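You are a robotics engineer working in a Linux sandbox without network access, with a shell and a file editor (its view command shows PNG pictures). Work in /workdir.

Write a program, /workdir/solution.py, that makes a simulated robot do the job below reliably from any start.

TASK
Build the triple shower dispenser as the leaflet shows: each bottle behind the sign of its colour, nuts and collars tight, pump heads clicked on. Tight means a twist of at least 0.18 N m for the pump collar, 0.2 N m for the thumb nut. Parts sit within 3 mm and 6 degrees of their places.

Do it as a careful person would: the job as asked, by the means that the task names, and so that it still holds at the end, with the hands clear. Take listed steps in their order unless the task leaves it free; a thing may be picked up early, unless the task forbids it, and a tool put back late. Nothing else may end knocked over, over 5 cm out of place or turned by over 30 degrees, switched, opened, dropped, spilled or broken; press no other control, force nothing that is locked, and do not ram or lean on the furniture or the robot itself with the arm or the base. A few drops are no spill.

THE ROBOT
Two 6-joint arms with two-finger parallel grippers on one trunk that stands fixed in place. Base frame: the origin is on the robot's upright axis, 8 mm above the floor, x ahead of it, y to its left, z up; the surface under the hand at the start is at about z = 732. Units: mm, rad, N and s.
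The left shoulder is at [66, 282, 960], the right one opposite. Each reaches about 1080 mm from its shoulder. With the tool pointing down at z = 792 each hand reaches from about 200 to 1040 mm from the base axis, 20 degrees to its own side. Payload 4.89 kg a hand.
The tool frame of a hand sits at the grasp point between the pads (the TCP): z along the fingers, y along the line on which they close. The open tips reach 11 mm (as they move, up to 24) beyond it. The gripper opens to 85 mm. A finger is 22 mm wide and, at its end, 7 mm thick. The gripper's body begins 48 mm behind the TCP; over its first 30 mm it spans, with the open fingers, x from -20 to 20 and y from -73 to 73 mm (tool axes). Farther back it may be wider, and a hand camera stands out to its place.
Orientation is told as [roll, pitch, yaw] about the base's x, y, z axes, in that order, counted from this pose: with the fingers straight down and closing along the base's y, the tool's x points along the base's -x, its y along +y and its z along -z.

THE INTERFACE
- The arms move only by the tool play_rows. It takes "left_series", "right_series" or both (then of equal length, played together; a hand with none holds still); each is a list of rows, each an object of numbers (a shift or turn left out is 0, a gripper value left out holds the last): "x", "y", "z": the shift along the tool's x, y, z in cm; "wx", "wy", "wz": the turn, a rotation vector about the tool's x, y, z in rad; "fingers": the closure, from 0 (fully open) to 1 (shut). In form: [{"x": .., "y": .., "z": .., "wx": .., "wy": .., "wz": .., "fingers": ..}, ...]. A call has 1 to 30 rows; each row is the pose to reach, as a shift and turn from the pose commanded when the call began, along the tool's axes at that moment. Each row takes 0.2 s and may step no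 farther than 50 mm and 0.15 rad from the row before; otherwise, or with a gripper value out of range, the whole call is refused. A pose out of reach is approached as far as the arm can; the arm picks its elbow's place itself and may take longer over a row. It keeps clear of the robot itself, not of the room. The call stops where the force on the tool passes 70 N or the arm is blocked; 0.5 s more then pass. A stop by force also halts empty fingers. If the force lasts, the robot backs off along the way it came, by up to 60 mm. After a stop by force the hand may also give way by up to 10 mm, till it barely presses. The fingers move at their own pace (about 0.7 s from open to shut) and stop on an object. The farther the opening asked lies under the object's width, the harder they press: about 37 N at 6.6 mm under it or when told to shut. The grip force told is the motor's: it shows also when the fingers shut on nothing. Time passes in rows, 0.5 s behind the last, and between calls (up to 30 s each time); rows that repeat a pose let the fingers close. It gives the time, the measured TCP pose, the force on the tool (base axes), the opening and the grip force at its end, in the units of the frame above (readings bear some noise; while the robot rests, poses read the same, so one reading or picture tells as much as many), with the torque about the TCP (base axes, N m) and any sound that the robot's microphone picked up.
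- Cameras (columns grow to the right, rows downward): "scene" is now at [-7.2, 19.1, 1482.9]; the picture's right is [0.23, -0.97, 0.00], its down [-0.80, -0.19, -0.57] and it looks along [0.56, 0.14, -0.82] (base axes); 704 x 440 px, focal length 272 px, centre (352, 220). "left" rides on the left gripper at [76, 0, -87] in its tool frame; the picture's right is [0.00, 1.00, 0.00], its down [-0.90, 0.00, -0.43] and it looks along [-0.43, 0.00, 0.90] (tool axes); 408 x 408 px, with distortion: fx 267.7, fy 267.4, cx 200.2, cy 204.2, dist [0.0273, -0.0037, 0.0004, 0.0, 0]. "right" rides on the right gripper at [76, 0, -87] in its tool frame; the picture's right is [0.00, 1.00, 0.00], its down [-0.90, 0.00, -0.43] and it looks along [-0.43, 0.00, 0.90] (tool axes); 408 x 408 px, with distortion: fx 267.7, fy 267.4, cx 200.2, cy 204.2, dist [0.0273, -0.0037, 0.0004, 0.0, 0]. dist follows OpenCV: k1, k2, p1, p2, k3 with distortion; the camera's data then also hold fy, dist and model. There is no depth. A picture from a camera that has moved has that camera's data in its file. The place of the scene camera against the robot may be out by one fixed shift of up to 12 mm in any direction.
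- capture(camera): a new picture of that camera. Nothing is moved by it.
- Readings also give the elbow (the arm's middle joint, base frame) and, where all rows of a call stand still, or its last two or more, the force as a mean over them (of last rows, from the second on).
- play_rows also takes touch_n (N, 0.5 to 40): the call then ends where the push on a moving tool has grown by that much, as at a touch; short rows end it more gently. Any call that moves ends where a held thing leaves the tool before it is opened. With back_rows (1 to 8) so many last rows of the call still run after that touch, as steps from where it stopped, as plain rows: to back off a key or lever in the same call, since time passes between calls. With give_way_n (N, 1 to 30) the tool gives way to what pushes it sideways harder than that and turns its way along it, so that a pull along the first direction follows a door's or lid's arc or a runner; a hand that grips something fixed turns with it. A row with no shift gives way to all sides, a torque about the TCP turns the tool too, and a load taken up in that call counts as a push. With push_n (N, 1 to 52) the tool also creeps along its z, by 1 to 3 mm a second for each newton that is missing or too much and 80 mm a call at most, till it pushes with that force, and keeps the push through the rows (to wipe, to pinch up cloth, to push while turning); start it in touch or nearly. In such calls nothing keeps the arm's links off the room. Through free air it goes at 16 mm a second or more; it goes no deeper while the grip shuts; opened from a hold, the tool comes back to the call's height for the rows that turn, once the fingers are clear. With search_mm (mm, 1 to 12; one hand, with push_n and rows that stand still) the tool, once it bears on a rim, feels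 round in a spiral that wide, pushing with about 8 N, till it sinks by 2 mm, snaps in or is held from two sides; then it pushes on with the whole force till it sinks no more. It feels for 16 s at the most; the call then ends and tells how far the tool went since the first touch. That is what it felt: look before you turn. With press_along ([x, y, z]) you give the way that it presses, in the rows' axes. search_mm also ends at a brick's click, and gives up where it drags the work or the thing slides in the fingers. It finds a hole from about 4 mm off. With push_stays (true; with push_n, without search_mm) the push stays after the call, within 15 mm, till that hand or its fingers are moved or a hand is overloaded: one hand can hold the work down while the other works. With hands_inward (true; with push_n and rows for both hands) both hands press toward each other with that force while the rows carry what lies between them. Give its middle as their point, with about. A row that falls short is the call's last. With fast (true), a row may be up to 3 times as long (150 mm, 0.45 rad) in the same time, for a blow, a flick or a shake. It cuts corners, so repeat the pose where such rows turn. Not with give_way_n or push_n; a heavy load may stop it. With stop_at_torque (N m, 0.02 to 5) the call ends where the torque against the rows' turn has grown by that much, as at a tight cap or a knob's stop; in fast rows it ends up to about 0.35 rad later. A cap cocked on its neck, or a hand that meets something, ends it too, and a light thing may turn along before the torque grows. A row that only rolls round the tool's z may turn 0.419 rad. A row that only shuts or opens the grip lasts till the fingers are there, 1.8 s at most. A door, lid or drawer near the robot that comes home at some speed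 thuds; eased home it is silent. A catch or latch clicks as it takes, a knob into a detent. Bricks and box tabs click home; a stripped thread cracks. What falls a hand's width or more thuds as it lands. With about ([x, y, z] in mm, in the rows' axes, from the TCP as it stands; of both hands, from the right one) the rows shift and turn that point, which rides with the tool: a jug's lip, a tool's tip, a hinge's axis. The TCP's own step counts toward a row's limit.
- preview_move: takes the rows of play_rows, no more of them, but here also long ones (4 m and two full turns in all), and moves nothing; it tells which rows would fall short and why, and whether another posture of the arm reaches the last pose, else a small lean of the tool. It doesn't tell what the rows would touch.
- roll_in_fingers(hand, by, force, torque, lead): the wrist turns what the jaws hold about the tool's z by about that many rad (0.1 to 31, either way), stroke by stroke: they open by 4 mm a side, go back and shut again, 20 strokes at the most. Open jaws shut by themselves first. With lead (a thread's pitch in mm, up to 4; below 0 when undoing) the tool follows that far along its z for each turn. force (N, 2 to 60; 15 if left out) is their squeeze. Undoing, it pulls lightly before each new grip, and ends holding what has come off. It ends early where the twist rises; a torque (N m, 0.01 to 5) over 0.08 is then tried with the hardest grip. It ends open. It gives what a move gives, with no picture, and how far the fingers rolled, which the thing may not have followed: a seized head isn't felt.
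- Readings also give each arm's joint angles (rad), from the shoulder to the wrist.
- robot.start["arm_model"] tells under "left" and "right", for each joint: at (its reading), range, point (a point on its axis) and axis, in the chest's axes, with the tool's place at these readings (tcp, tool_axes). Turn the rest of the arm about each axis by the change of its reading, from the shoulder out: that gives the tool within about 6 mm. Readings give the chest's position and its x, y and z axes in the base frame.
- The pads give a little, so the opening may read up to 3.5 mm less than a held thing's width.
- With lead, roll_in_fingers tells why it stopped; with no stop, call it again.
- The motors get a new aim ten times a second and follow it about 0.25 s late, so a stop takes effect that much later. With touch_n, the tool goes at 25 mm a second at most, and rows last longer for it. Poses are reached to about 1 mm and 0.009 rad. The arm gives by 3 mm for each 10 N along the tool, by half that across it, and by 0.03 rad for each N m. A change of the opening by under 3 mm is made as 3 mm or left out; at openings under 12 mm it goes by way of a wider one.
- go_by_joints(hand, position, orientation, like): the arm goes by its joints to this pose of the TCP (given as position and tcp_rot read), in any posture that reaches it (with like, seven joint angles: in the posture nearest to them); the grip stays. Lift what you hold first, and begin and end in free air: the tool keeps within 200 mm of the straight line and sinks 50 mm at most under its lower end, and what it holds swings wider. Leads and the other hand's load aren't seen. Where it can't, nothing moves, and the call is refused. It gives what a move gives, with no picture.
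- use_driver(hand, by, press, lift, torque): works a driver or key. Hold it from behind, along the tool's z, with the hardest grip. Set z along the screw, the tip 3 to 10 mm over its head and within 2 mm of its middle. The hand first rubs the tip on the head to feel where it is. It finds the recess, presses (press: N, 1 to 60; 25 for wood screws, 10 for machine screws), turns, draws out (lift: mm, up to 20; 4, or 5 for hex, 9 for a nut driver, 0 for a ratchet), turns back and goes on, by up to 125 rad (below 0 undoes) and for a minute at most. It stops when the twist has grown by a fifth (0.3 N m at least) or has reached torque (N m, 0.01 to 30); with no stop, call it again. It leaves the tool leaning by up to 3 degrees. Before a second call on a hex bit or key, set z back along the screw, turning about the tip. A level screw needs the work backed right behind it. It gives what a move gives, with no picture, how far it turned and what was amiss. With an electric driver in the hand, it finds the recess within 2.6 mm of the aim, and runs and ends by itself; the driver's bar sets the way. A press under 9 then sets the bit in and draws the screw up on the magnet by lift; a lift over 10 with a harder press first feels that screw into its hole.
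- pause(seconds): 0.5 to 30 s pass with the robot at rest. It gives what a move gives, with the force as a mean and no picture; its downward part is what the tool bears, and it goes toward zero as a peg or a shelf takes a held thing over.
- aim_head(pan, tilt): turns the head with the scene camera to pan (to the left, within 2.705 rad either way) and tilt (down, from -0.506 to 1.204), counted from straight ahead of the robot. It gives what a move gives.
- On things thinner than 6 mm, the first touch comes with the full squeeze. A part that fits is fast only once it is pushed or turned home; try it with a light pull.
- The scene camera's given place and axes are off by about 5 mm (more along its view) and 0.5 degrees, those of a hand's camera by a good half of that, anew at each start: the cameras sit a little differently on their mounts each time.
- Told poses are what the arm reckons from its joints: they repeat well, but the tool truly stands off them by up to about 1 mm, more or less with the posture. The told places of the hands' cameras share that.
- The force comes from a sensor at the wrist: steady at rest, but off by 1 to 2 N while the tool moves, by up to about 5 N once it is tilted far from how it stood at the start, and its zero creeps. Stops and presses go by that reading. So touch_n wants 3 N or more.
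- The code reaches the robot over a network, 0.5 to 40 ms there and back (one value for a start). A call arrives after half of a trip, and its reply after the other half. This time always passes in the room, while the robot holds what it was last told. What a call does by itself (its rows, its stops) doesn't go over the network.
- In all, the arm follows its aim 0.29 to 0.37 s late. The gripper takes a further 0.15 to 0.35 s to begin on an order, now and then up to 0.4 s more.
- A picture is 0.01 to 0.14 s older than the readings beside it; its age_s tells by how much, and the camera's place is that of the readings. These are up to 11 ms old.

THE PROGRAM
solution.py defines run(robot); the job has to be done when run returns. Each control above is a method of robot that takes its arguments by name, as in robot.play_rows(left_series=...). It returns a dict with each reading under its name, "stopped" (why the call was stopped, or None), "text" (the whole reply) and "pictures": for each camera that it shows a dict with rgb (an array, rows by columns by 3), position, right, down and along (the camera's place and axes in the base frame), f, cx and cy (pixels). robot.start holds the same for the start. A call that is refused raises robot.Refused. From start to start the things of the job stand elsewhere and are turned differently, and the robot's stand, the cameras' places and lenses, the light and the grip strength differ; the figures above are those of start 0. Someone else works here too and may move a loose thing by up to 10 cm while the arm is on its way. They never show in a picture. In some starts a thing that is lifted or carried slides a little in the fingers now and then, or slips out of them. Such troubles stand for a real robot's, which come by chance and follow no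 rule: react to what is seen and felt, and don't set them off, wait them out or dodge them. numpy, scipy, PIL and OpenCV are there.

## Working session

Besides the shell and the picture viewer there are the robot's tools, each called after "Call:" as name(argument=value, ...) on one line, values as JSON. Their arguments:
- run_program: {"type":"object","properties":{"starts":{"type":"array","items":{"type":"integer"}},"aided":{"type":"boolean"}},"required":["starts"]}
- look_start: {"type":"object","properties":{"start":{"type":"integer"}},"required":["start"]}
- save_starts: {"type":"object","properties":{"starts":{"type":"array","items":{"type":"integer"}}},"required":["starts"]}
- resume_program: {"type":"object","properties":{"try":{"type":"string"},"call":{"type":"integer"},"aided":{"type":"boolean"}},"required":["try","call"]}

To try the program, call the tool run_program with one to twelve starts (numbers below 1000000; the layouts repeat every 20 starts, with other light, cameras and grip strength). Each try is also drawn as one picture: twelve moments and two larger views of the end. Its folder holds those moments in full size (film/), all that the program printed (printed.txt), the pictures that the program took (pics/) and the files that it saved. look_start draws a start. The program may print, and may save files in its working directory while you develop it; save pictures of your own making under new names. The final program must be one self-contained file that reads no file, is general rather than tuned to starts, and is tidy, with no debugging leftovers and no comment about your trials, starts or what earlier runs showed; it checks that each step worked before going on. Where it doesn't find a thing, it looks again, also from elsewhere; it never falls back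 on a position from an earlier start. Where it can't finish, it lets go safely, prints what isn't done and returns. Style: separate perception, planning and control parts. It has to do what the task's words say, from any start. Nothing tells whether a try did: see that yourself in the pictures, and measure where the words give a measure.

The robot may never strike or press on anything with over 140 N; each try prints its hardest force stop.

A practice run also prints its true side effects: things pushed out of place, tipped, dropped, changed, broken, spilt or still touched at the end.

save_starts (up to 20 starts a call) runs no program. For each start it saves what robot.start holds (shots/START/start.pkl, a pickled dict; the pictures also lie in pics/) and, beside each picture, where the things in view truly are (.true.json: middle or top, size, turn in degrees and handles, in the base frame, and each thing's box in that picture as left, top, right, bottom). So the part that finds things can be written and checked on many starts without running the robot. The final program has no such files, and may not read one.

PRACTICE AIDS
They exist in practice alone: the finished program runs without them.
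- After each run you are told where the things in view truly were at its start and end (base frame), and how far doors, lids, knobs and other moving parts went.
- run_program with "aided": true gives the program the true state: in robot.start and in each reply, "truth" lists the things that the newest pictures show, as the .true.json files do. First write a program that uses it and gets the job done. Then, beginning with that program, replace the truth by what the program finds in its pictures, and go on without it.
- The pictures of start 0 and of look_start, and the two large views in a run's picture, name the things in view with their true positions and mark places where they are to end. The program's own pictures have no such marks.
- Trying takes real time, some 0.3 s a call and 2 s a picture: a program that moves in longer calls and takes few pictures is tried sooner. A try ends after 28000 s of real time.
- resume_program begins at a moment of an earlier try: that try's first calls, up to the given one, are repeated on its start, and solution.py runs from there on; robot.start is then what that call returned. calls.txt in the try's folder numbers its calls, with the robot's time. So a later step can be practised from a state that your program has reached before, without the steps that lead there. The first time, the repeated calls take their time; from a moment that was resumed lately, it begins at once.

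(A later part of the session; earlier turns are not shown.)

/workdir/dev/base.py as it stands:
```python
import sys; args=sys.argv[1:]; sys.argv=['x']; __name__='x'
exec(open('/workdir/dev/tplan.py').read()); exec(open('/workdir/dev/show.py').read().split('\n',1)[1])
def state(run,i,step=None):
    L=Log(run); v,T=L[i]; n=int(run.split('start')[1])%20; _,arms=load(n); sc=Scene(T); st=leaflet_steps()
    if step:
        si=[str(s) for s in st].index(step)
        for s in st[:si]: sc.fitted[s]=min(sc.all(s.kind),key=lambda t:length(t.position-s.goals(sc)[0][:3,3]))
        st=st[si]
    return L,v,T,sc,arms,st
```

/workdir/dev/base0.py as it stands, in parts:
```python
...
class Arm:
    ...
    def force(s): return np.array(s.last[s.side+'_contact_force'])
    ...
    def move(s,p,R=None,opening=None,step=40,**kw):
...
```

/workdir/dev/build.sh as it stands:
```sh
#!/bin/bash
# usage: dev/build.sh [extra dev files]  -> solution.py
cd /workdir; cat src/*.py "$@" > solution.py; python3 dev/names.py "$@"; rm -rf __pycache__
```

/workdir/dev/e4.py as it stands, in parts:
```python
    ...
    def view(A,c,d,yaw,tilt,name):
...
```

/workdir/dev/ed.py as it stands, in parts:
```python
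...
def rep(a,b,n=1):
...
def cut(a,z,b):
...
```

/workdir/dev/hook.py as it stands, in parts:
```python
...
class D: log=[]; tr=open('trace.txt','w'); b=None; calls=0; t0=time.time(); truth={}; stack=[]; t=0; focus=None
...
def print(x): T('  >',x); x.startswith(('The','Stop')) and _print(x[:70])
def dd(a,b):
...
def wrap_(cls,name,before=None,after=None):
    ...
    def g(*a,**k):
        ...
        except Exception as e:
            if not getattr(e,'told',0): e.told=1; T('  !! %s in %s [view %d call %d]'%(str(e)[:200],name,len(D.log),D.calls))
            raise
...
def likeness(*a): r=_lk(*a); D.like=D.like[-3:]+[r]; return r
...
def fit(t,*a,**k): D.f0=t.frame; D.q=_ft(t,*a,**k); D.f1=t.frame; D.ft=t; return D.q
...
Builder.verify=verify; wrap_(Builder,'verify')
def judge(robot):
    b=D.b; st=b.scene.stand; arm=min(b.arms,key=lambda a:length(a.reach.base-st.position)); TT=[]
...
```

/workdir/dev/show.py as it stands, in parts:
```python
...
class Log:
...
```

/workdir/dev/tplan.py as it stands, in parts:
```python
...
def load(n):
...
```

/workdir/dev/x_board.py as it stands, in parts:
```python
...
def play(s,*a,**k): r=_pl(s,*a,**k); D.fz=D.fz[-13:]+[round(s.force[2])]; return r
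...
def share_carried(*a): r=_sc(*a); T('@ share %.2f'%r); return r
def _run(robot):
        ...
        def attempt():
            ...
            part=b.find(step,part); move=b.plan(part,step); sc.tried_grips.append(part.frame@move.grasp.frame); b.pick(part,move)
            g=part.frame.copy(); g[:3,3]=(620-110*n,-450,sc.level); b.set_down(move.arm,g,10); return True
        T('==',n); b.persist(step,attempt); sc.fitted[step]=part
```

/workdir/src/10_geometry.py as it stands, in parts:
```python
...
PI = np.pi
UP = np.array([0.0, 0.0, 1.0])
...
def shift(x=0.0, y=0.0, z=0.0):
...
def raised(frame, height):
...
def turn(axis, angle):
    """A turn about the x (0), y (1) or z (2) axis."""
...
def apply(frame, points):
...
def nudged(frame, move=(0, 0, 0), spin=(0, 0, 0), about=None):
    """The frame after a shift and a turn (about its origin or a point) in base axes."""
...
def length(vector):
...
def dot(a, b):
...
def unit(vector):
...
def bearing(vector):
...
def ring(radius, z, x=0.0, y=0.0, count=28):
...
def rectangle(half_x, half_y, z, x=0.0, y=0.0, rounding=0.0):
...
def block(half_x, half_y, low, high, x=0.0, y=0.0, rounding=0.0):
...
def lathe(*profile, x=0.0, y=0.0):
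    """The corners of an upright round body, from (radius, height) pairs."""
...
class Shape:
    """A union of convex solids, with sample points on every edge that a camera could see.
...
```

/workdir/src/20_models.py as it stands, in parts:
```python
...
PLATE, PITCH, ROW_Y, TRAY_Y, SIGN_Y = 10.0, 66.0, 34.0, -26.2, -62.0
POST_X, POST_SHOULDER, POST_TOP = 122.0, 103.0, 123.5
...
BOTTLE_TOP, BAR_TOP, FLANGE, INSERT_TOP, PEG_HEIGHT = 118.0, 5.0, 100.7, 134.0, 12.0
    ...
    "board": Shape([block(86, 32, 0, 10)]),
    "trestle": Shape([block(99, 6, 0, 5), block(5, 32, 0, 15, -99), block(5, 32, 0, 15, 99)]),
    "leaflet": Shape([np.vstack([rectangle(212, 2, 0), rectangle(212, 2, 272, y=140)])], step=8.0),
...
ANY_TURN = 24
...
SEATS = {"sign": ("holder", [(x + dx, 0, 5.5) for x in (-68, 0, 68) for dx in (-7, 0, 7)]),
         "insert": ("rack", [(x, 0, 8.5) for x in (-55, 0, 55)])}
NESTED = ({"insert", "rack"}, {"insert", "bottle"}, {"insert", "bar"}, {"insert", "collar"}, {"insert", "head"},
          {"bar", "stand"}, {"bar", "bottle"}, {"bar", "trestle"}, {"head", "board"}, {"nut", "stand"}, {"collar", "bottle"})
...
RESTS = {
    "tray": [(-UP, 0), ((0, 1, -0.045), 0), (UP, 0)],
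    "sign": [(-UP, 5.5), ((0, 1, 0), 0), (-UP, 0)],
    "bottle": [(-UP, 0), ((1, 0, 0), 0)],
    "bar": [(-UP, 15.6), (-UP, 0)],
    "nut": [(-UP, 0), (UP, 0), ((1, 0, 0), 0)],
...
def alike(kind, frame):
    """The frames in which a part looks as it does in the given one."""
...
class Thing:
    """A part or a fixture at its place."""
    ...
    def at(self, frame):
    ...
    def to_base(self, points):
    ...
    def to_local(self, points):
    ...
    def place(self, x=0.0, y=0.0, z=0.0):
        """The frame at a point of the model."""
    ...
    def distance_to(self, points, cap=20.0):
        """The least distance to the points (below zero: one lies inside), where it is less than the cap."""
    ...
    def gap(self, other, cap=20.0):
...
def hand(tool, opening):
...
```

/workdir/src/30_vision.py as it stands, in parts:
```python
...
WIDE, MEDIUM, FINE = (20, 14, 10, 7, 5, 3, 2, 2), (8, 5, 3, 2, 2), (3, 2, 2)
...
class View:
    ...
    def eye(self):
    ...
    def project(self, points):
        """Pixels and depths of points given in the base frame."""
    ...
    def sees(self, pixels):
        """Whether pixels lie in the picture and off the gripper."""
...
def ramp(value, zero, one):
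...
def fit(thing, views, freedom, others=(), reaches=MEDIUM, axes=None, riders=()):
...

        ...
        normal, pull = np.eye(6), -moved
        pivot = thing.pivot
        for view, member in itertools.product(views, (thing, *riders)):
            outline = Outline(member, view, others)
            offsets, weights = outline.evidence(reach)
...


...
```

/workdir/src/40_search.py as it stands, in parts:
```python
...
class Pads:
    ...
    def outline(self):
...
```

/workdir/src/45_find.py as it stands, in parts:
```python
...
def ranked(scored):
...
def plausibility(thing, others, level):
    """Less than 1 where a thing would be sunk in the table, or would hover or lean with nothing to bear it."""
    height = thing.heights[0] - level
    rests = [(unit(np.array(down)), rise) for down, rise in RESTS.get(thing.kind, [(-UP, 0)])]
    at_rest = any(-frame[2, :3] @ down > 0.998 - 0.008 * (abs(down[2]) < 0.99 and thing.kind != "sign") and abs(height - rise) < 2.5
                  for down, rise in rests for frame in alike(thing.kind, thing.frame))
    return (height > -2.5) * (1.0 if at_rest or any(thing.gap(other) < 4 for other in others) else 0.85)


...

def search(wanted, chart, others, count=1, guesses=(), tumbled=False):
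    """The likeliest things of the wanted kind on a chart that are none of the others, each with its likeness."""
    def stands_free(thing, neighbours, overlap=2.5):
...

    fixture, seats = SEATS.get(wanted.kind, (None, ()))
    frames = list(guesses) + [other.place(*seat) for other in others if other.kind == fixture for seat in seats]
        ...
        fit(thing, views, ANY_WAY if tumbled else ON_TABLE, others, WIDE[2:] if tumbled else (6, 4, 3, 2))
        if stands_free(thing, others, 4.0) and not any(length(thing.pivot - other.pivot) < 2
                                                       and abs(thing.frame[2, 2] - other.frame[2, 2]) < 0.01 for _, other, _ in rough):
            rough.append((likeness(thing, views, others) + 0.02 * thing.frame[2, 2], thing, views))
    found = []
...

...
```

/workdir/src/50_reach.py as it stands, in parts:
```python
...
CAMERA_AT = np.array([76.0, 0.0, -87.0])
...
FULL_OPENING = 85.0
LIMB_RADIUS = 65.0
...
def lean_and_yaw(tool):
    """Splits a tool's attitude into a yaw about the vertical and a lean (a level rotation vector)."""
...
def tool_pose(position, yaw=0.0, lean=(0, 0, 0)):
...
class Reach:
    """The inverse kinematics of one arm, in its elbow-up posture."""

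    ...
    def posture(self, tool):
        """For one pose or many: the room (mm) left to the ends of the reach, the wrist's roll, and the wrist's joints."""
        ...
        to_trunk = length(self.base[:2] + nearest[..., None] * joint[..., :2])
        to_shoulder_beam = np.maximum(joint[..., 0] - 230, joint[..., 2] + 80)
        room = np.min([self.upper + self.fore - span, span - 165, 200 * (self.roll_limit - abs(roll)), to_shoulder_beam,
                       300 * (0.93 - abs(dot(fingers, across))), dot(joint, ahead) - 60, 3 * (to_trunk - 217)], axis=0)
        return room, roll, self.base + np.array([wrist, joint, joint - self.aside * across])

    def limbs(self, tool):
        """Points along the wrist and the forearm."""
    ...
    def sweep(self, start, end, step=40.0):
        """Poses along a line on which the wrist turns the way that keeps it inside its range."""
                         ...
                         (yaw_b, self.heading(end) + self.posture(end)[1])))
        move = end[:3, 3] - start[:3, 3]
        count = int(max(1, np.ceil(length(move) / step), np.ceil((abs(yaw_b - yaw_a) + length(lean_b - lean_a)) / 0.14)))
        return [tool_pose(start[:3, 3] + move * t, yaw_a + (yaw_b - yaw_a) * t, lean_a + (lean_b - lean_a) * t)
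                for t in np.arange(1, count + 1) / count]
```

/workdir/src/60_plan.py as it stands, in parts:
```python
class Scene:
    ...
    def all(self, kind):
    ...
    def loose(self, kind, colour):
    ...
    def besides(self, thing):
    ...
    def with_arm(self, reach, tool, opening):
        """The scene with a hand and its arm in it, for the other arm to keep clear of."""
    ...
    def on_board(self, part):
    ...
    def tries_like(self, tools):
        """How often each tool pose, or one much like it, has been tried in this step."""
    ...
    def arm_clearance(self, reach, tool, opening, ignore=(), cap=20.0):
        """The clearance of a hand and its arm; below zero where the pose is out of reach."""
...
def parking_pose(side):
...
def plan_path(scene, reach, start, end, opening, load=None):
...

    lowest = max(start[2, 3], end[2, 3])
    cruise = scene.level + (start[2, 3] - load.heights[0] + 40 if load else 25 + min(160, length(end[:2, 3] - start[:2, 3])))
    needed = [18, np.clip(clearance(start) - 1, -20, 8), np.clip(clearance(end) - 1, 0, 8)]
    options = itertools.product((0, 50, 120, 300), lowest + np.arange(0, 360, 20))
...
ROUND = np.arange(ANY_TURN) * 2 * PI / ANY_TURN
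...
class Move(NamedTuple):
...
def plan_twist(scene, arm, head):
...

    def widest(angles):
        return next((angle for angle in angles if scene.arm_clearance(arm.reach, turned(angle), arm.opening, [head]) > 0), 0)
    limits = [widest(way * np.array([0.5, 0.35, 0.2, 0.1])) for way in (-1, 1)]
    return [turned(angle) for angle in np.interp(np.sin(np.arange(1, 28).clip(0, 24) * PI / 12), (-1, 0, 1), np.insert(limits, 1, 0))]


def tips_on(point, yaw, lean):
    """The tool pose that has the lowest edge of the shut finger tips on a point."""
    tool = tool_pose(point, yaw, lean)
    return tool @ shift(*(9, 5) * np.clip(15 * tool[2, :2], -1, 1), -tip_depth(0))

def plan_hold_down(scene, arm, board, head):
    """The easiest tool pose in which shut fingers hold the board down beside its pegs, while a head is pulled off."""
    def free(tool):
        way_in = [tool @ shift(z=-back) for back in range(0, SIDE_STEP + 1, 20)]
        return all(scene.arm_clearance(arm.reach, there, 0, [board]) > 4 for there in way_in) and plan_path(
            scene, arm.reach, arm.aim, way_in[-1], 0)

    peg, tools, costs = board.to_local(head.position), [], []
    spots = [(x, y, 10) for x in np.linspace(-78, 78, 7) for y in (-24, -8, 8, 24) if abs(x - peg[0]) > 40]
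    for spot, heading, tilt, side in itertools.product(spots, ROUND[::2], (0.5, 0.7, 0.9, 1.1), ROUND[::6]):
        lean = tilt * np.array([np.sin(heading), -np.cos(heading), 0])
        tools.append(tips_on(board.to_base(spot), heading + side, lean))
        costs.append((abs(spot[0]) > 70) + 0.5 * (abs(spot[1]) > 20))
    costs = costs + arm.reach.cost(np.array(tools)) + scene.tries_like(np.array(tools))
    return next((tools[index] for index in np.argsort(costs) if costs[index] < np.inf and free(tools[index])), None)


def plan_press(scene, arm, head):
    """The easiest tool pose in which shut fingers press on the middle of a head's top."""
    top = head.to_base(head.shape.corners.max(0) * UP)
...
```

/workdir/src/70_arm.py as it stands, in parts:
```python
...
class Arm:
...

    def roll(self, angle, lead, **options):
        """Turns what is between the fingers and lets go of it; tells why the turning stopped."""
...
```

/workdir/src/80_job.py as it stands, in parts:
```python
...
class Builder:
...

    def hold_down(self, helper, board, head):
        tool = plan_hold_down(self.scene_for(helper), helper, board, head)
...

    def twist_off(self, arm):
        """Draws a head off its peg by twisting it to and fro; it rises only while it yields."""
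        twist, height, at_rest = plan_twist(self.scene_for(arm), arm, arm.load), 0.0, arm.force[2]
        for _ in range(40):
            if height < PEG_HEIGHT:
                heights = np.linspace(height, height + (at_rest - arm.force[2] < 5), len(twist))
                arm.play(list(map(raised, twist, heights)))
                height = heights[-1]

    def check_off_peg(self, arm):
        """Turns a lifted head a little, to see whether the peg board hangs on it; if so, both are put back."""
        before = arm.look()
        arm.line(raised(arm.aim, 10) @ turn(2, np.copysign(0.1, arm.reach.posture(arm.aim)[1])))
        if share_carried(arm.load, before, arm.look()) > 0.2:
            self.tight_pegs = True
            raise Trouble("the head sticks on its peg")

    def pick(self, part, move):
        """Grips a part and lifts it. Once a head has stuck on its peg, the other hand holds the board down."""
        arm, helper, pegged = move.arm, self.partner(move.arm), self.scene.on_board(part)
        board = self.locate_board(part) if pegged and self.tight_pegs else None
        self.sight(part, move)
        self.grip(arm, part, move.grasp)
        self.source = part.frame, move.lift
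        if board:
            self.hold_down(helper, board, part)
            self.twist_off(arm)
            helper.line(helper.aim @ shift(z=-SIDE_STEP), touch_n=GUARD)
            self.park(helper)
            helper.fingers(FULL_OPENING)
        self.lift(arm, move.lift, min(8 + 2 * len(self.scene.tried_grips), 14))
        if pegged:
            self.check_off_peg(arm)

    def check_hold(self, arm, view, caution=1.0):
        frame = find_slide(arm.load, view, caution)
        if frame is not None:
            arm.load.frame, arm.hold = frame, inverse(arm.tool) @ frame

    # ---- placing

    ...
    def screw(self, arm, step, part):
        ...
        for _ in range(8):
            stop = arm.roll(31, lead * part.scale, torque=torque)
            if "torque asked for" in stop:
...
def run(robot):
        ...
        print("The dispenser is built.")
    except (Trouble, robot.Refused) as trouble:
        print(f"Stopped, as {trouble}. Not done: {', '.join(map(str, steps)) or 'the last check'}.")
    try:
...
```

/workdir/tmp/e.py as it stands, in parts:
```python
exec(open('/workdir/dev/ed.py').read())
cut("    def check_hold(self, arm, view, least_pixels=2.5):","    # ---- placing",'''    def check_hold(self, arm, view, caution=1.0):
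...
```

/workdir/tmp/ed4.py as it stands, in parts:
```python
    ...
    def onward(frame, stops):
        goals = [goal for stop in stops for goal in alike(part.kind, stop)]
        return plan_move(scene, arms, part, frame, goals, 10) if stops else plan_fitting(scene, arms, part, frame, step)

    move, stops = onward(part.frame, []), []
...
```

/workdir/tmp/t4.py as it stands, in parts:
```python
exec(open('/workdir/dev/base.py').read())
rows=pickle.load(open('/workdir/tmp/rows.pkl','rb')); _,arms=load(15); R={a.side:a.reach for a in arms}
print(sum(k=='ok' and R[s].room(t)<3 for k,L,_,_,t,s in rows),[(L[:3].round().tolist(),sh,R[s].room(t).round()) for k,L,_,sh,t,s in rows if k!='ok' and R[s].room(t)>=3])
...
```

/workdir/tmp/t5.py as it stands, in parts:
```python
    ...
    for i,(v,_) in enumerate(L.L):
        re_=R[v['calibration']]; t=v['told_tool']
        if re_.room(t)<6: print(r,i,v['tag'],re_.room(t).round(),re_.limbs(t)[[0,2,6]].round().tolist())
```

```bash
cd /workdir && cat > tmp/t9.py <<'E'
exec(open('/workdir/dev/base.py').read())
tr=[]
for i in (66,78):
    _,v,T,sc,arms,st=state('046_start155',i); p=T[0]; a,h=arms[1],arms[0]; b=sc.all('board')[0]; sc.tried_grips=tr
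    h.aim=parking_pose(h.side); tool=v.tool@shift(z=HOVER); t=plan_hold_down(sc.with_arm(a.reach,tool,22),h,b,p); tr=[t]
s2=sc.with_arm(h.reach,t,0); H,A=s2.things[-2:]
print(h.reach.limbs(t)[[0,2,6,-1]].round().tolist(),apply(t,CAMERA_AT).round())
for d in (-28,-14,0,13.5,20,28):
    u=nudged(tool,spin=np.radians(d)*UP,about=p.position); la,lh=a.reach.limbs(u),h.reach.limbs(t)
    print(d,'room %.0f hh %.0f ha %.0f lh %.0f ll %.0f'%(a.reach.room(u),hand(u,22).gap(H,80),hand(u,22).gap(A,80),H.distance_to(la,200),length(la[:,None]-lh).min()),a.reach.posture(u)[1],apply(u,CAMERA_AT).round())
E
python3 tmp/t9.py
```

```text
[[503.0, -177.0, 981.0], [431.0, -110.0, 997.0], [523.0, -12.0, 997.0], [296.0, 200.0, 1237.0]] [ 381. -248.  882.]
-28 room 69 hh 19 ha 80 lh 108 ll 201 2.3367146582743548 [ 446. -413.  863.]
-14 room 69 hh 16 ha 80 lh 108 ll 201 2.5805506001818053 [ 461. -401.  863.]
0 room 46 hh 16 ha 80 lh 108 ll 201 2.824502545801582 [ 471. -386.  863.]
13.5 room -1 hh 18 ha 80 lh 108 ll 201 3.059873881932087 [ 478. -369.  863.]
20 room -11 hh 18 ha 80 lh 108 ll 201 -3.1099338297293047 [ 480. -361.  863.]
28 room 17 hh 19 ha 80 lh 108 ll 201 -2.9703450472046935 [ 481. -350.  863.]
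```

```bash
cd /workdir && python3 - <<'E'
exec(open('/workdir/dev/ed.py').read())
cut('''    def widest(angles):''','''    return [turned(angle) for angle in np.interp''','''    def free(angle):
        return scene.arm_clearance(arm.reach, turned(angle), arm.opening, [head]) > 0

    limits = [[0, *itertools.takewhile(free, way * np.linspace(0.05, 0.5, 10))][-1] for way in (-1, 1)]
''')
cut('def plan_hold_down(','def plan_press(','''def plan_hold_down(scene, arm, board, head):
    """The easiest tool pose in which shut fingers hold the board down beside its pegs, while a head is pulled off."""
    def free(tool):
        way_in = [tool @ shift(z=-back) for back in range(0, SIDE_STEP + 1, 20)]
        return all(hand(there, 0).gap(pegs) > 4 and scene.arm_clearance(arm.reach, there, 0, [board]) > 4
                   for there in way_in) and plan_path(scene, arm.reach, arm.aim, way_in[-1], 0)

    pegs, tools, costs = Thing("pegs", board.frame, board.scale), [], []
    spots = [(x, y, 10) for x in (-79, -60, -30, 0, 30, 60, 79) for y in (-25, 0, 25)
             if abs(x - board.to_local(head.position)[0]) > 40]
    for spot, heading, tilt, side in itertools.product(spots, ROUND[::2], (0.5, 0.7, 0.9, 1.1), ROUND[::6]):
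        lean = tilt * np.array([np.sin(heading), -np.cos(heading), 0])
        tools.append(tips_on(board.to_base(spot), heading + side, lean))
        costs.append((abs(spot[0]) > 70) + 0.5 * (abs(spot[1]) > 20))
    costs = costs + arm.reach.cost(np.array(tools)) + scene.tries_like(np.array(tools))
    return next((tools[index] for index in np.argsort(costs) if costs[index] < np.inf and free(tools[index])), None)


''')
rep('''    "trestle": Shape(''','''    "pegs": Shape([lathe((4, 10), (4, 10 + PEG_HEIGHT), x=x, y=y) for x in (-60, 0, 60) for y in (-11, 11)]),
    "trestle": Shape(''')
cut('    def hold_down(self','    def check_hold(self','''    def twist_off(self, arm):
        """Draws a head off its peg by twisting it to and fro; it rises only while it yields."""
        twist, height, at_rest = plan_twist(self.scene_for(arm), arm, arm.load), 0.0, arm.force[2]
        for _ in range(30):
            heights = np.linspace(height, height + (at_rest - arm.force[2] < 5), len(twist))
            if height >= PEG_HEIGHT or not arm.play(list(map(raised, twist, heights))):
                return
            height = heights[-1]

    def free_from_peg(self, arm, board):
        """Where there is room for it, the other hand holds the board down while a gripped head is twisted off."""
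        helper = self.partner(arm)
        tool = plan_hold_down(self.scene_for(helper), helper, board, arm.load)
        if tool is None:
            return
        self.scene.tried_grips.append(tool)
        helper.fingers(0)
        self.travel(helper, tool @ shift(z=-SIDE_STEP))
        try:
            if not (helper.line(raised(tool, 4), touch_n=6) and helper.feel(-9 * UP)):
                raise Trouble("the fingers missed the peg board")
            helper.push_down(15, push_stays=True)
            self.twist_off(arm)
        finally:
            helper.line(raised(helper.aim, 4))
            helper.line(tool @ shift(z=-SIDE_STEP), touch_n=GUARD)
            self.park(helper)
            helper.fingers(FULL_OPENING)

    def check_off_peg(self, arm):
        """Turns a lifted head a little, to see whether the peg board hangs on it."""
        before = arm.look()
        arm.line(raised(arm.aim, 10) @ turn(2, np.copysign(0.1, arm.reach.posture(arm.aim)[1])))
        if share_carried(arm.load, before, arm.look()) > 0.45:
            self.tight_pegs = True
            raise Trouble("the head sticks on its peg")

    def pick(self, part, move):
        """Grips a part and lifts it. Once a head has stuck on its peg, the heads are freed with both hands."""
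        arm, pegged = move.arm, self.scene.on_board(part)
        board = self.locate_board(part) if pegged and self.tight_pegs else None
        self.sight(part, move)
        self.grip(arm, part, move.grasp)
        self.source = part.frame, move.lift
        if board:
            self.free_from_peg(arm, board)
        self.lift(arm, move.lift, min(8 + 2 * len(self.scene.tried_grips), 14))
        if pegged:
            self.check_off_peg(arm)

''')
E
sed -i 's/g\[:3,3\]=(620-110\*n,-450,sc.level)/g[:3,3]=(620-110*n,-450,sc.level) if move.arm.side=="right" else (620-110*n,530,sc.level)/' dev/x_board.py
dev/build.sh dev/hook.py dev/x_board.py; time python3 dev/thold.py 038_start155 046
```

```text
155 60: r-22/c4 x l-32/c5 - | 1: r-75/c5 x l75/c6 l75/c6 | -58: - - l27/c4 l27/c4 14s
115 -59: r23/c5 x - - | 0: r75/c5 x l-76/c4 l-76/c4 | 59: - - l-27/c7 l-27/c4 24s
155 60: r-24/c5 x - - | 1: r-75/c5 x l75/c6 l75/c6 | -58: - - l27/c7 l27/c4 24s
175 -59: r23/c4 x - - | -0: r75/c5 x l-76/c4 l-76/c4 | 59: - - l-27/c8 l-23/c4 24s
real	1m26.426s
user	1m26.236s
sys	0m0.108s
```

```bash
cd /workdir && dev/build.sh && awk 'length>120{print FILENAME":"FNR": "$0}' src/*.py | cut -c5-
```

```text
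unused: []
unused methods: []
20_models.py:18:     body, rim = [rectangle(99.7, 15.9, 20, rounding=5), rectangle(99, 15, 0, rounding=5)], rectangle(96.9, 13.1, 20, rounding=2)
20_models.py:59:     "rack": Shape([block(89, 17, 97.7, 109.2), block(89, 32, 0, 5.8), block(4, 17, 5, 99, -85), block(4, 17, 5, 99, 85)]),
20_models.py:72: SYMMETRY = {"tray": 2, "sign": 2, "bottle": 4, "bar": 2, "nut": ANY_TURN, "insert": ANY_TURN, "collar": ANY_TURN, "head": 1}
20_models.py:77:           {"bar", "stand"}, {"bar", "bottle"}, {"bar", "trestle"}, {"head", "board"}, {"nut", "stand"}, {"collar", "bottle"})
20_models.py:87:     "head": [(-UP, 10.4), ((0, -0.38, -1), 10), ((0, -0.38, -1), 0), (UP, 0), ((1, -0.2, -0.17), 0), ((-1, -0.2, -0.17), 0)],
20_models.py:138:         """The thing over the origin, with that direction of its own pointing down and its lowest point at the height."""
30_vision.py:143:         """For each point the best edge within reach: its offset (pixels), its strength, and how well its paints suit."""
30_vision.py:204:         sizes, spread = outline.sizes * np.where(outline.rim, 1.0, 0.3), np.hypot(0.8, 0.4 * view.focal[0] / outline.depth)
40_search.py:36:         points, pixels, shown = (image[top:top + height + 1, left:left + width + 1] for image in (points, pixels, shown))
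40_search.py:144:     hands = {pair.view.calibration: (sign, slice(first, first + 6)) for pair, sign, first in zip(pads, (1, -1), (8, 14))}
45_find.py:7:        + [("tray", None, 1), ("collar", None, 3), ("nut", None, 2), ("head", None, 3), ("board", None, 1), ("insert", None, 3)])
45_find.py:70:     return sorted(views, key=lambda view: length(view.eye - thing.pivot) - 300 * view.sees(view.project(thing.pivot)[0]))[:4]
45_find.py:77:     at_rest = any(-frame[2, :3] @ down > 0.998 - 0.008 * (abs(down[2]) < 0.99 and thing.kind != "sign") and abs(height - rise) < 2.5
45_find.py:83:     """Polishes a fit. Other starts, a free height and a tilt are taken where they suit better. Gives likeness and thing."""
45_find.py:99:             best = ranked([best] + [tried(best[1].frame, freedom, reaches, doubt) for reaches in (FINE, MEDIUM, WIDE)])[0]
45_find.py:109:         trial = load.at(nudged(load.frame @ turn(2, twist), sink * down + aside * axes[:, 0], swing * axes[:, 1], pinch))
45_find.py:139:         bands = [[(x, 2 * np.sign(facing), 14 + way * z) for x in range(-19, 20) for z in (2.5, 3.7, 4.9)] for way in (1, -1)]
45_find.py:159:         return all(thing.gap(other) > -overlap for other in neighbours if {thing.kind, other.kind} not in NESTED) and not any(
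45_find.py:177:                                                        and abs(thing.frame[2, 2] - other.frame[2, 2]) < 0.01 for _, other, _ in rough):
50_reach.py:55:         """For one pose or many: the room (mm) left to the ends of the reach, the wrist's roll, and the wrist's joints."""
50_reach.py:97:         count = int(max(1, np.ceil(length(move) / step), np.ceil((abs(yaw_b - yaw_a) + length(lean_b - lean_a)) / 0.14)))
60_plan.py:21:         ball = np.vstack([ring(np.cos(angle), np.sin(angle), count=8) for angle in (-1.2, -0.4, 0.4, 1.2)]) * 0.9 * LIMB_RADIUS
60_plan.py:22:         limbs = [np.vstack([ball + start, ball + end]) for start, end in itertools.pairwise(reach.limbs(tool)[[0, 2, 6, -1]])]
60_plan.py:35:         return sum(ramp(length(tools[..., :3, 3] - grip[:3, 3]), 40, 10) * ramp((tools * grip)[..., :3, :3].sum((-1, -2)), 2.3, 3)
60_plan.py:82:     poses = [tool_pose(stand.position, bearing(out), np.cross(-UP, out) * lean) @ shift(z=-250) for lean in np.arange(0, 1, 0.05)]
60_plan.py:88:     """A free way between two tool poses. An empty hand goes high; a load is carried slowly and no higher than need be."""
60_plan.py:107:     cruise = scene.level + (start[2, 3] - load.heights[0] + 40 if load else 25 + min(160, length(end[:2, 3] - start[:2, 3])))
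60_plan.py:113:                 clearance(tool) >= least for i, least in zip((1, 0, 2), needed) for tool in reach.sweep(*corners[i:i + 2], 20.0)):
60_plan.py:122:     """The index from which a path only sinks among the things on the table; at its end the lowest point is at the bottom."""
60_plan.py:129:     """The nearest pose straight behind or above a tool pose where the hand has room to open wide, if the way is free."""
60_plan.py:154: # Where a part may be pinched: point, turns about its axis, tilts (degrees), width, reach of the tips beyond the point, cost.
60_plan.py:158:     + [((x, 0, 10), turns, (0, 180), width, 2, 3) for x in (-45, 0, 45) for turns, width in ((ACROSS, 31), (ON_END, 20))],
60_plan.py:164:     "bottle": [((0, 0, 106), ROUND, ANY_TILT, 24.6, 13, 0)] + [((0, 0, z), ROUND[::6], ANY_TILT, 49.4, 12, 2) for z in (70, 50)],
60_plan.py:200:         for attitude, tilt, shorter in itertools.product(attitudes, np.radians(tilts), (0, 1.2, 2.5, 5)[:2 + (bite > 2) + (bite > 5)]):
60_plan.py:232:     starts = [(grasp.cost + first, arm, grasp) for arm in arms for grasp, first in zip(options, cost(arm, tools, widths, lift))]
60_plan.py:280:         """Whether the part is at its place. Before it is fastened it may be as high as its landing, and turned any way."""
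60_plan.py:308:     return plan_move(scene, arms, part, frame, step.goals(scene), step.entry * part.scale, margin, keep_face, step.kind in THREADS)
60_plan.py:320:     return [turned(angle) for angle in np.interp(np.sin(np.arange(1, 28).clip(0, 24) * PI / 12), (-1, 0, 1), np.insert(limits, 1, 0))]
60_plan.py:351:     tools = [tips_on(top, yaw, lean * tilt) for yaw in (lean_and_yaw(arm.aim)[1], *ROUND) for tilt in np.arange(0, 0.6, 0.1)]
60_plan.py:357:     """Where a post stands too far off for a nut to be screwed on: the least slide of the stand that brings it in reach."""
60_plan.py:359:         tools = [tool_pose(stand.at(frame).to_base((x, ROW_Y, POST_TOP)) + (HOVER + 12) * UP) for x in (-POST_X, POST_X)]
60_plan.py:370:             if room(frame) > wanted and all(stand.at(frame).gap(thing) > min(stand.gap(thing) - 1, 8) for thing in scene.besides(stand)):
60_plan.py:397:     Where no such moves lead on, it is let go on a free spot, tipped toward upright if may be, to come to rest by itself.
60_plan.py:402:         move = plan_move(scene, arms, part, frame, [goal for stop in stops for goal in alike(part.kind, stop)], 10, margin)
60_plan.py:418:         stops = [stop for stop in stops if all(abs(stop - frame)[:3, :3].max() > 0.2 for frame in alike(part.kind, part.frame))
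70_arm.py:95:         self.read(self.robot.roll_in_fingers(hand=self.side, by=angle, force=15, lead=float(np.sign(angle) * lead), **options))
80_job.py:104:             return fit(scene.stand, views, freedom, scene.things, reaches, riders=scene.fitted.values()), scene.stand.frame
80_job.py:304:         """Brings the load over its place, measures both once more, and lowers it. It feels for the way in if need be."""
80_job.py:337:         """Sets a pump head straight and pushes it on till it clicks. One that sticks is twisted to and fro under the push."""
80_job.py:466:         views = self.look_at(arm, scene.fitted[loose[0]], bearing(scene.stand.frame[:3, 1]) + np.array([-0.5, 0.5]), 0.6)
```

```bash
cd /workdir && cp -r src tmp/src_before_tidy && python3 dev/tplan.py 2 5 9 18 > tmp/plan_before.txt; python3 - <<'E'
exec(open('/workdir/dev/ed.py').read())
rep('''    body, rim = [rectangle(99.7, 15.9, 20, rounding=5), rectangle(99, 15, 0, rounding=5)], rectangle(96.9, 13.1, 20, rounding=2)
    return Shape([np.vstack(body)],''','''    body = np.vstack([rectangle(99.7, 15.9, 20, rounding=5), rectangle(99, 15, 0, rounding=5)])
    rim = rectangle(96.9, 13.1, 20, rounding=2)
    return Shape([body],''')
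rep('''block(89, 32, 0, 5.8), block(4, 17, 5, 99, -85), block(4, 17, 5, 99, 85)]),''','''block(89, 32, 0, 5.8), *(block(4, 17, 5, 99, x) for x in (-85, 85))]),''')
rep('''SYMMETRY = {"tray": 2, "sign": 2, "bottle": 4, "bar": 2, "nut": ANY_TURN, "insert": ANY_TURN, "collar": ANY_TURN, "head": 1}''','''SYMMETRY = {"tray": 2, "sign": 2, "bottle": 4, "bar": 2, "head": 1,
            "nut": ANY_TURN, "insert": ANY_TURN, "collar": ANY_TURN}''')
rep('''NESTED = ({"insert", "rack"}''','''# The pairs of things of which one may reach into the other.
NESTED = ({"insert", "rack"}''')
rep('''{"head", "board"}, {"nut", "stand"}, {"collar", "bottle"})''','''{"head", "board"}, {"nut", "stand"},
          {"collar", "bottle"})''')
rep('''(UP, 0), ((1, -0.2, -0.17), 0), ((-1''','''(UP, 0),
             ((1, -0.2, -0.17), 0), ((-1''')
rep('''with that direction of its own pointing down and its lowest point at the height.''','''with that direction of its own down and its lowest point at the height.''')
rep('''its offset (pixels), its strength, and how well its paints suit.''','''its offset (pixels), its strength, how well its paints suit.''')
rep('''        sizes, spread = outline.sizes * np.where(outline.rim, 1.0, 0.3), np.hypot(0.8, 0.4 * view.focal[0] / outline.depth)
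''','''        sizes = outline.sizes * np.where(outline.rim, 1.0, 0.3)
        spread = np.hypot(0.8, 0.4 * view.focal[0] / outline.depth)
''')
rep('''        points, pixels, shown = (image[top:top + height + 1, left:left + width + 1] for image in (points, pixels, shown))
''','''        window = np.s_[top:top + height + 1, left:left + width + 1]
        points, pixels, shown = points[window], pixels[window], shown[window]
''')
rep('''(sign, slice(first, first + 6)) for pair''','''(sign, slice(first, first + 6))
             for pair''')
rep('''("board", None, 1), ("insert", None, 3)])''','''("board", None, 1),
          ("insert", None, 3)])''')
rep('''    return sorted(views, key=lambda view: length(view.eye - thing.pivot) - 300 * view.sees(view.project(thing.pivot)[0]))[:4]
''','''    pivot = thing.pivot
    return sorted(views, key=lambda view: length(view.eye - pivot) - 300 * view.sees(view.project(pivot)[0]))[:4]
''')
cut('''    height = thing.heights[0] - level
    rests''','''    return (height > -2.5)''','''    def rests_so(frame, down, rise):
        slanted = abs(down[2]) < 0.99 and thing.kind != "sign"
        return -frame[2, :3] @ down > (0.99 if slanted else 0.998) and abs(height - rise) < 2.5

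    height = thing.heights[0] - level
    at_rest = any(rests_so(frame, unit(np.array(down)), rise)
                  for down, rise in RESTS.get(thing.kind, [(-UP, 0)]) for frame in alike(thing.kind, thing.frame))
''')
rep('''"""Polishes a fit. Other starts, a free height and a tilt are taken where they suit better. Gives likeness and thing."""''','''"""Polishes a fit, with a shift, another height or a tilt where that suits better. Gives likeness and thing."""''')
rep('''            best = ranked([best] + [tried(best[1].frame, freedom, reaches, doubt) for reaches in (FINE, MEDIUM, WIDE)])[0]
''','''            trials = [tried(best[1].frame, freedom, reaches, doubt) for reaches in (FINE, MEDIUM, WIDE)]
            best = ranked([best, *trials])[0]
''')
rep('''        trial = load.at(nudged(load.frame @ turn(2, twist), sink * down + aside * axes[:, 0], swing * axes[:, 1], pinch))
''','''        move = sink * down + aside * axes[:, 0]
        trial = load.at(nudged(load.frame @ turn(2, twist), move, swing * axes[:, 1], pinch))
''')
rep('''for z in (2.5, 3.7, 4.9)] for way in (1, -1)]''','''for z in (2.5, 3.7, 4.9)]
                 for way in (1, -1)]''')
cut('''def search(wanted''','''    fixture, seats = SEATS''','''def stands_free(thing, others, overlap=2.5):
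    """Whether a thing neither cuts into the others nor is only a picture on the leaflet."""
    def clashes(other):
        if other.kind == "leaflet" and (abs(other.to_local(thing.pivot) - (0, 300, 0)) < (220, 300, 300)).all():
            return True
        return {thing.kind, other.kind} not in NESTED and thing.gap(other) <= -overlap

    return not any(map(clashes, others))


def search(wanted, chart, others, count=1, guesses=(), tumbled=False):
    """The likeliest things of the wanted kind on a chart that are none of the others, each with its likeness."""
    def same(thing, other):
        return length(thing.pivot - other.pivot) < 2 and abs(thing.frame[2, 2] - other.frame[2, 2]) < 0.01

''')
cut('''not any(length(thing.pivot - other.pivot) < 2
''','''            rough.append''','''not any(same(thing, other) for _, other, _ in rough):
''')
rep('''the room (mm) left to the ends of the reach, the wrist's roll, and the wrist's joints.''','''the room (mm) left to the ends of the reach, the wrist's roll and its joints.''')
rep('''        move = end[:3, 3] - start[:3, 3]
        count = int(max(1, np.ceil(length(move) / step), np.ceil((abs(yaw_b - yaw_a) + length(lean_b - lean_a)) / 0.14)))
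''','''        move, angle = end[:3, 3] - start[:3, 3], abs(yaw_b - yaw_a) + length(lean_b - lean_a)
        count = int(max(1, np.ceil(length(move) / step), np.ceil(angle / 0.14)))
''')
cut('''        ball = np.vstack([ring''','''        return scene

    def on_board''','''        ball = lathe(*(0.9 * LIMB_RADIUS * np.array([np.cos(angle), np.sin(angle)]) for angle in (-1.2, -0.4, 0.4, 1.2)))
        joints = reach.limbs(tool)[[0, 2, 6, -1]]
        limbs = Shape([np.vstack([ball + start, ball + end]) for start, end in itertools.pairwise(joints)], step=30.0)
        scene = copy.copy(self)
        scene.things = self.things + [hand(tool, opening), Thing("arm", np.eye(4), 1.0, shape=limbs)]
''')
rep('''        ball = lathe(*(0.9 * LIMB_RADIUS * np.array([np.cos(angle), np.sin(angle)]) for angle in (-1.2, -0.4, 0.4, 1.2)))
        joints = reach.limbs(tool)[[0, 2, 6, -1]]
''','''        ball = np.vstack([ring(np.cos(angle), np.sin(angle), count=8) for angle in (-1.2, -0.4, 0.4, 1.2)])
        ball, joints = 0.9 * LIMB_RADIUS * ball, reach.limbs(tool)[[0, 2, 6, -1]]
''')
rep('''40, 10) * ramp((tools * grip)[..., :3, :3].sum((-1, -2)), 2.3, 3)
                   for grip in self.tried_grips)''','''40, 10)
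                   * ramp((tools * grip)[..., :3, :3].sum((-1, -2)), 2.3, 3) for grip in self.tried_grips)''')
rep(''' @ shift(z=-250) for lean in''',''' @ shift(z=-250)
             for lean in''')
rep('''An empty hand goes high; a load is carried slowly and no higher than need be.''','''An empty hand goes high; a load goes slowly and no higher than need be.''')
rep('''    lowest = max(start[2, 3], end[2, 3])
    cruise = scene.level + (start[2, 3] - load.heights[0] + 40 if load else 25 + min(160, length(end[:2, 3] - start[:2, 3])))
''','''    lowest, distance = max(start[2, 3], end[2, 3]), length(end[:2, 3] - start[:2, 3])
    cruise = scene.level + (start[2, 3] - load.heights[0] + 40 if load else 25 + min(160, distance))
''')
rep('''needed) for tool in reach.sweep(*corners[i:i + 2], 20.0)):''','''needed)
                for tool in reach.sweep(*corners[i:i + 2], 20.0)):''')
rep('''"""The index from which a path only sinks among the things on the table; at its end the lowest point is at the bottom."""''','''"""The index from which a path only sinks among the things on the table, till its lowest point is at the bottom."""''')
rep('''"""The nearest pose straight behind or above a tool pose where the hand has room to open wide, if the way is free."""''','''"""The nearest pose, on a free way straight behind or above a tool pose, where the hand has room to open wide."""''')
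rep('''# Where a part may be pinched: point, turns about its axis, tilts (degrees), width, reach of the tips beyond the point, cost.''','''# Where a part may be pinched: point, turns about its axis, tilts (degrees), width, the tips' reach past the point, cost''')
rep('''# Where a part may be pinched: point, turns about its axis, tilts (degrees), width, the tips' reach past the point, cost''','''# Where a part may be pinched: a point, turns about the part's axis, tilts (degrees), the width there,
# how far the tips reach beyond the point, and a cost.''')
rep('''for x in (-45, 0, 45) for turns, width in ((ACROSS, 31)''','''for x in (-45, 0, 45)
       for turns, width in ((ACROSS, 31)''')
rep('''24.6, 13, 0)] + [''','''24.6, 13, 0)]
    + [''')
rep('''        for attitude, tilt, shorter in itertools.product(attitudes, np.radians(tilts), (0, 1.2, 2.5, 5)[:2 + (bite > 2) + (bite > 5)]):
''','''        shortenings = (0, 1.2, 2.5, 5)[:2 + (bite > 2) + (bite > 5)]
        for attitude, tilt, shorter in itertools.product(attitudes, np.radians(tilts), shortenings):
''')
rep('''for arm in arms for grasp, first in zip(''','''for arm in arms
              for grasp, first in zip(''')
rep('''"""Whether the part is at its place. Before it is fastened it may be as high as its landing, and turned any way."""''','''"""Whether the part is at its place. Till it is fastened it may be as high as its landing, turned any way."""''')
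rep('''    return plan_move(scene, arms, part, frame, step.goals(scene), step.entry * part.scale, margin, keep_face, step.kind in THREADS)''','''    return plan_move(scene, arms, part, frame, step.goals(scene), step.entry * part.scale, margin,
                     goal_costs=keep_face, coaxial=step.kind in THREADS)''')
cut('''    limits = [[0, *itertools.takewhile''','''

def tips_on''','''    back, forth = ([0, *itertools.takewhile(free, way * np.linspace(0.05, 0.5, 10))][-1] for way in (-1, 1))
    swing = np.sin(np.arange(1, 28).clip(0, 24) * PI / 12)
    return [turned(angle) for angle in np.interp(swing, (-1, 0, 1), (back, 0, forth))]
''')
rep('''    tools = [tips_on(top, yaw, lean * tilt) for yaw in (lean_and_yaw(arm.aim)[1], *ROUND) for tilt in np.arange(0, 0.6, 0.1)]''','''    yaws = lean_and_yaw(arm.aim)[1], *ROUND
    tools = [tips_on(top, yaw, lean * tilt) for yaw in yaws for tilt in np.arange(0, 0.6, 0.1)]''')
rep('''"""Where a post stands too far off for a nut to be screwed on: the least slide of the stand that brings it in reach."""''','''"""Where a post is too far off for a nut to be screwed on: the least slide of the stand that brings it in reach."""''')
rep('''        tools = [tool_pose(stand.at(frame).to_base((x, ROW_Y, POST_TOP)) + (HOVER + 12) * UP) for x in (-POST_X, POST_X)]
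        return min(max(arm.reach.room(tool) for arm in arms) for tool in tools)
''','''        tops = stand.at(frame).to_base([(x, ROW_Y, POST_TOP) for x in (-POST_X, POST_X)])
        return min(max(arm.reach.room(tool_pose(top + (HOVER + 12) * UP)) for arm in arms) for top in tops)

    def free(frame):
        return all(stand.at(frame).gap(thing) > min(stand.gap(thing) - 1, 8) for thing in scene.besides(stand))
''')
rep('''            if room(frame) > wanted and all(stand.at(frame).gap(thing) > min(stand.gap(thing) - 1, 8) for thing in scene.besides(stand)):''','''            if room(frame) > wanted and free(frame):''')
rep('''tipped toward upright if may be, to come to rest by itself.''','''tipped toward upright if may be, to settle by itself.''')
rep('''        move = plan_move(scene, arms, part, frame, [goal for stop in stops for goal in alike(part.kind, stop)], 10, margin)
''','''        goals = [goal for stop in stops for goal in alike(part.kind, stop)]
        move = plan_move(scene, arms, part, frame, goals, 10, margin)
''')
rep('''        stops = [stop for stop in stops if all(abs(stop - frame)[:3, :3].max() > 0.2 for frame in alike(part.kind, part.frame))
                 or length(stop[:3, 3] - part.position) > 20]''','''        stops = [stop for stop in stops if length(stop[:3, 3] - part.position) > 20
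                 or all(abs(stop - frame)[:3, :3].max() > 0.2 for frame in alike(part.kind, part.frame))]''')
rep('''        self.read(self.robot.roll_in_fingers(hand=self.side, by=angle, force=15, lead=float(np.sign(angle) * lead), **options))''','''        self.read(self.robot.roll_in_fingers(hand=self.side, by=angle, force=15, lead=float(lead), torque=torque))''')
rep("    def roll(self, angle, lead, **options):","    def roll(self, angle, lead, torque):")
rep("arm.roll(31, lead * part.scale, torque=torque)","arm.roll(31, lead * part.scale, torque)")
rep('''            return fit(scene.stand, views, freedom, scene.things, reaches, riders=scene.fitted.values()), scene.stand.frame
''','''            score = fit(scene.stand, views, freedom, scene.things, reaches, riders=scene.fitted.values())
            return score, scene.stand.frame
''')
rep('''measures both once more, and lowers it. It feels for the way in if need be.''','''measures both once more and lowers it, feeling for the way in if need be.''')
rep('''One that sticks is twisted to and fro under the push.''','''One that sticks is twisted under the push.''')
rep('''        views = self.look_at(arm, scene.fitted[loose[0]], bearing(scene.stand.frame[:3, 1]) + np.array([-0.5, 0.5]), 0.6)
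''','''        from_the_front = bearing(scene.stand.frame[:3, 1]) + np.array([-0.5, 0.5])
        views = self.look_at(arm, scene.fitted[loose[0]], from_the_front, 0.6)
''')
rep('''    except (Trouble, robot.Refused) as trouble:
        print(f"Stopped, as {trouble}. Not done''','''    except Exception as trouble:  # whatever ends the work, the hands still have to let go
        print(f"Stopped: {trouble}. Not done''')
E
python3 - <<'E'
s=open('/workdir/dev/hook.py').read()
s=s.replace("""e.told=1; T('  !! %s in %s [view %d call %d]'%(str(e)[:200],name,len(D.log),D.calls))""","""e.told=1; T('  !! %s in %s [view %d call %d]'%(str(e)[:200],name,len(D.log),D.calls),'' if isinstance(e,Trouble) else traceback.format_exc())""")
s=s.replace("def judge(robot):","""wrap_(Builder,'twist_off',lambda s,arm:arm.tool,lambda c,r,s,arm:T('    twist_off',dd(c,arm.tool),arm.force))
_sc=share_carried
def share_carried(*a): r=_sc(*a); T('    share %.2f'%r); return r
def judge(robot):""")
open('/workdir/dev/hook.py','w').write(s)
E
dev/build.sh; awk 'length>120{print FILENAME":"FNR": "$0}' src/*.py | cut -c5-; python3 dev/tplan.py 2 5 9 18 > tmp/plan_after.txt; diff <(sed 's/ t[0-9]*$//' tmp/plan_before.txt) <(sed 's/ t[0-9]*$//' tmp/plan_after.txt); cat tmp/plan_after.txt; head -12 dev/tfind.py; dev/build.sh dev/hook.py
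```

```text
unused: []
unused methods: []
2 stand l [-35.  20.] 4  tLc0.6 sLc0.6 sL15c2.5 sLc0.6 bL bL bL bL nL nR iR15 iR15 iR15c2 cL cR cR hL hL hR t5
5  tL sLc0.6 sL15c1.25 sLc0.6 bL bL bL bR nR n~L iR iR iR cR cR cR h~L60c3 hR15 hR15 t20
9  tLc0.6 sLc0.6 sLc0.6 sLc0.6 bL bL bL bL nR nL iR iR iR15 cR cR cR hRc1 hR hL t3
18  tL sLc0.6 s~Lc0.6 sL15c1.25 bL bL bL bL nL nR iR iR iR cR cR cR hR hR hR t8
exec(open('/workdir/dev/bench.py').read())
def cases(r):
    L=Log(r); i=0
    while i<len(L):
        j=i
        while j<len(L) and L.L[j][0]['tag']=='find' and L.L[j][0]['told'][2,3]<1200: j+=1
        if j>i: yield L,i,j
        i=j+1
if __name__=='__main__' and args:
  r,kind,col=args[0],args[2],(args[3:] or [None])[0]; L=Log(r); idx=eval(args[1]); V=[L[i][0] for i in idx]; T=L[idx[0]][1]; O=T[1:]; st=[t for t in O if t.kind=='stand'][0]
  c=V[0].on_level(V[0].centre,st.position[2]+10)[:2]; ch=Chart(V,st.position[2],c-180,c+180,2.0); ims=[]
  for tb in (False,True):
```

```bash
cd /workdir && cat > tmp/t10.py <<'E'
exec(open('/workdir/dev/base.py').read())
sc,arms=load(18); st=leaflet_steps()
for s in st[:2]:
    p=sc.loose(s.kind,s.colour)[0]; p.frame=s.goals(sc)[0]; sc.fitted[s]=p
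p=sc.loose('sign','yellow')[0]; new=Reach.posture
m=plan_route(sc,arms,p,st[2]); print('new',m.arm.side,m.grasp.cost,m.grasp.width,(p.frame@m.grasp.frame)[:3,2].round(2),m.goal[:3].round(2))
src=open('/workdir/src/50_reach.py').read().replace(' to_shoulder_beam,\n','\n'); g=dict(globals()); exec(src,g); Reach.posture=g['Reach'].posture
m=plan_fitting(sc,arms,p,p.frame,st[2]); Reach.posture=new
for t in (p.frame@m.grasp.frame,p.frame@m.grasp.frame@shift(z=-45),m.goal@m.grasp.frame,m.goal@m.grasp.frame@shift(z=-45)): print(m.arm.reach.room(t).round(),m.arm.reach.limbs(t)[[0,2,6]].round().tolist())
L=Log('038_start158'); print(sc.level,[(i,L.L[i][0]['tag'],arms[0].reach.limbs(L.L[i][0]['told_tool'])[2].round().tolist()) for i in range(44,50)])
rows=pickle.load(open('/workdir/tmp/rows.pkl','rb'))
for k,L,_,sh,t,s in sorted(rows,key=lambda r:r[1][1][0]):
    if 205<L[1][0]<300 and L[1][2]<880 and L[1][1]<270: print(k[:2],int(sh),L[1].astype(int).tolist(),L[2,:2].astype(int).tolist(),end='; ')
E
python3 tmp/t10.py
```

```text
new left 1.25 4.217591106682418 [-0.01  0.71 -0.71] [[  1.     0.     0.   420.  ]
 [  0.     1.     0.   240.  ]
 [  0.     0.     1.   731.65]]
141.0 [[500.0, 400.0, 935.0], [431.0, 382.0, 1005.0], [396.0, 511.0, 1005.0]]
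172.0 [[532.0, 401.0, 967.0], [462.0, 383.0, 1037.0], [429.0, 513.0, 1037.0]]
-9.0 [[296.0, 214.0, 940.0], [227.0, 234.0, 871.0], [263.0, 363.0, 871.0]]
20.0 [[269.0, 231.0, 972.0], [198.0, 248.0, 903.0], [230.0, 378.0, 903.0]]
731.6498758636181 [(44, 'sight', [213.0, 335.0, 1116.0]), (45, 'sight', [515.0, 387.0, 1089.0]), (46, 'insert', [431.0, 382.0, 1034.0]), (47, 'insert', [228.0, 235.0, 896.0]), (48, 'verify', [199.0, 249.0, 902.0]), (49, 'verify', [345.0, 114.0, 1079.0])]
ok 0 [205, 262, 854] [225, 395]; ok 0 [211, 203, 870] [267, 325]; la 12 [213, 240, 811] [247, 369]; ok 0 [215, 73, 838] [310, 167]; ok 0 [215, 250, 859] [243, 381]; ok 0 [219, 158, 866] [291, 271]; ok 0 [222, 195, 851] [279, 316]; ok 0 [226, 172, 791] [291, 289]; ok 0 [227, 186, 819] [287, 306]; ok 0 [236, 28, 860] [335, 119]; ok 0 [245, 201, 824] [295, 325]; ok 0 [247, 89, 867] [333, 193]; ok 0 [248, 20, 855] [346, 111]; ok 0 [269, -69, 878] [375, 12]; ok 0 [287, 12, 843] [380, 108]; ok 0 [288, 81, 798] [368, 189]; ok 0 [288, 157, 834] [348, 277]; ok 0 [289, 82, 824] [369, 190]; ok 0 [291, 106, 833] [365, 218]; 
```

```bash
cd /workdir && python3 - <<'E'
exec(open('/workdir/dev/ed.py').read())
cut('''        to_shoulder_beam = ''','''        return room, roll, self.base''','''        to_beam = np.hypot(np.maximum(joint[..., 0] - 70, 0), joint[..., 2] + 175)
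        to_foot = np.hypot(dot(joint, ahead), joint[..., 2] + 160)
        room = np.min([self.upper + self.fore - span, span - 165, dot(joint, ahead) - 60,
                       200 * (self.roll_limit - abs(roll)), 300 * (0.93 - abs(dot(fingers, across))),
                       3 * (to_trunk - 217), 2 * (to_beam - 88), 2 * (to_foot - 180)], axis=0)
''')
rep('''"""The inverse kinematics of one arm, in its elbow-up posture."""''','''"""The inverse kinematics of one arm, in its elbow-up posture. Its foot stands on a beam across the trunk."""''')
E
python3 tmp/t4.py | head -1 | cut -c1-900; python3 tmp/t5.py; python3 dev/tplan.py 18; dev/build.sh dev/hook.py
```

```text
15 [([[224.0, 589.0, 1154.0], [209.0, 496.0, 1188.0], [76.0, 518.0, 1188.0]], 20.0, np.float64(40.0)), ([[143.0, 614.0, 1172.0], [169.0, 523.0, 1203.0], [41.0, 485.0, 1203.0]], 28.0, np.float64(8.0)), ([[210.0, 584.0, 1083.0], [202.0, 498.0, 1133.0], [69.0, 510.0, 1133.0]], 48.0, np.float64(30.0)), ([[324.0, 512.0, 1189.0], [270.0, 452.0, 1248.0], [170.0, 542.0, 1248.0]], 4.0, np.float64(105.0)), ([[273.0, 33.0, 889.0], [202.0, 100.0, 912.0], [295.0, 197.0, 912.0]], 106.0, np.float64(10.0)), ([[299.0, 469.0, 1134.0], [231.0, 402.0, 1163.0], [137.0, 497.0, 1163.0]], 4.0, np.float64(48.0)), ([[153.0, 630.0, 1031.0], [166.0, 568.0, 1109.0], [35.0, 540.0, 1109.0]], 62.0, np.float64(28.0)), ([[200.0, 572.0, 1106.0], [197.0, 483.0, 1151.0], [63.0, 488.0, 1151.0]], 48.0, np.float64(8.0)), ([[215.0, 573.0, 1131.0], [205.0, 496.0, 1194.0], [72.0, 513.0, 1194.0]], 80.0, np.float64(34.0)), ([[204.0
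18  tL sLc0.6 sL45c3.6 sL15c1.25 bL bL bL bL nL nR iR iR iR cR cR cR hR hR hR t5
```

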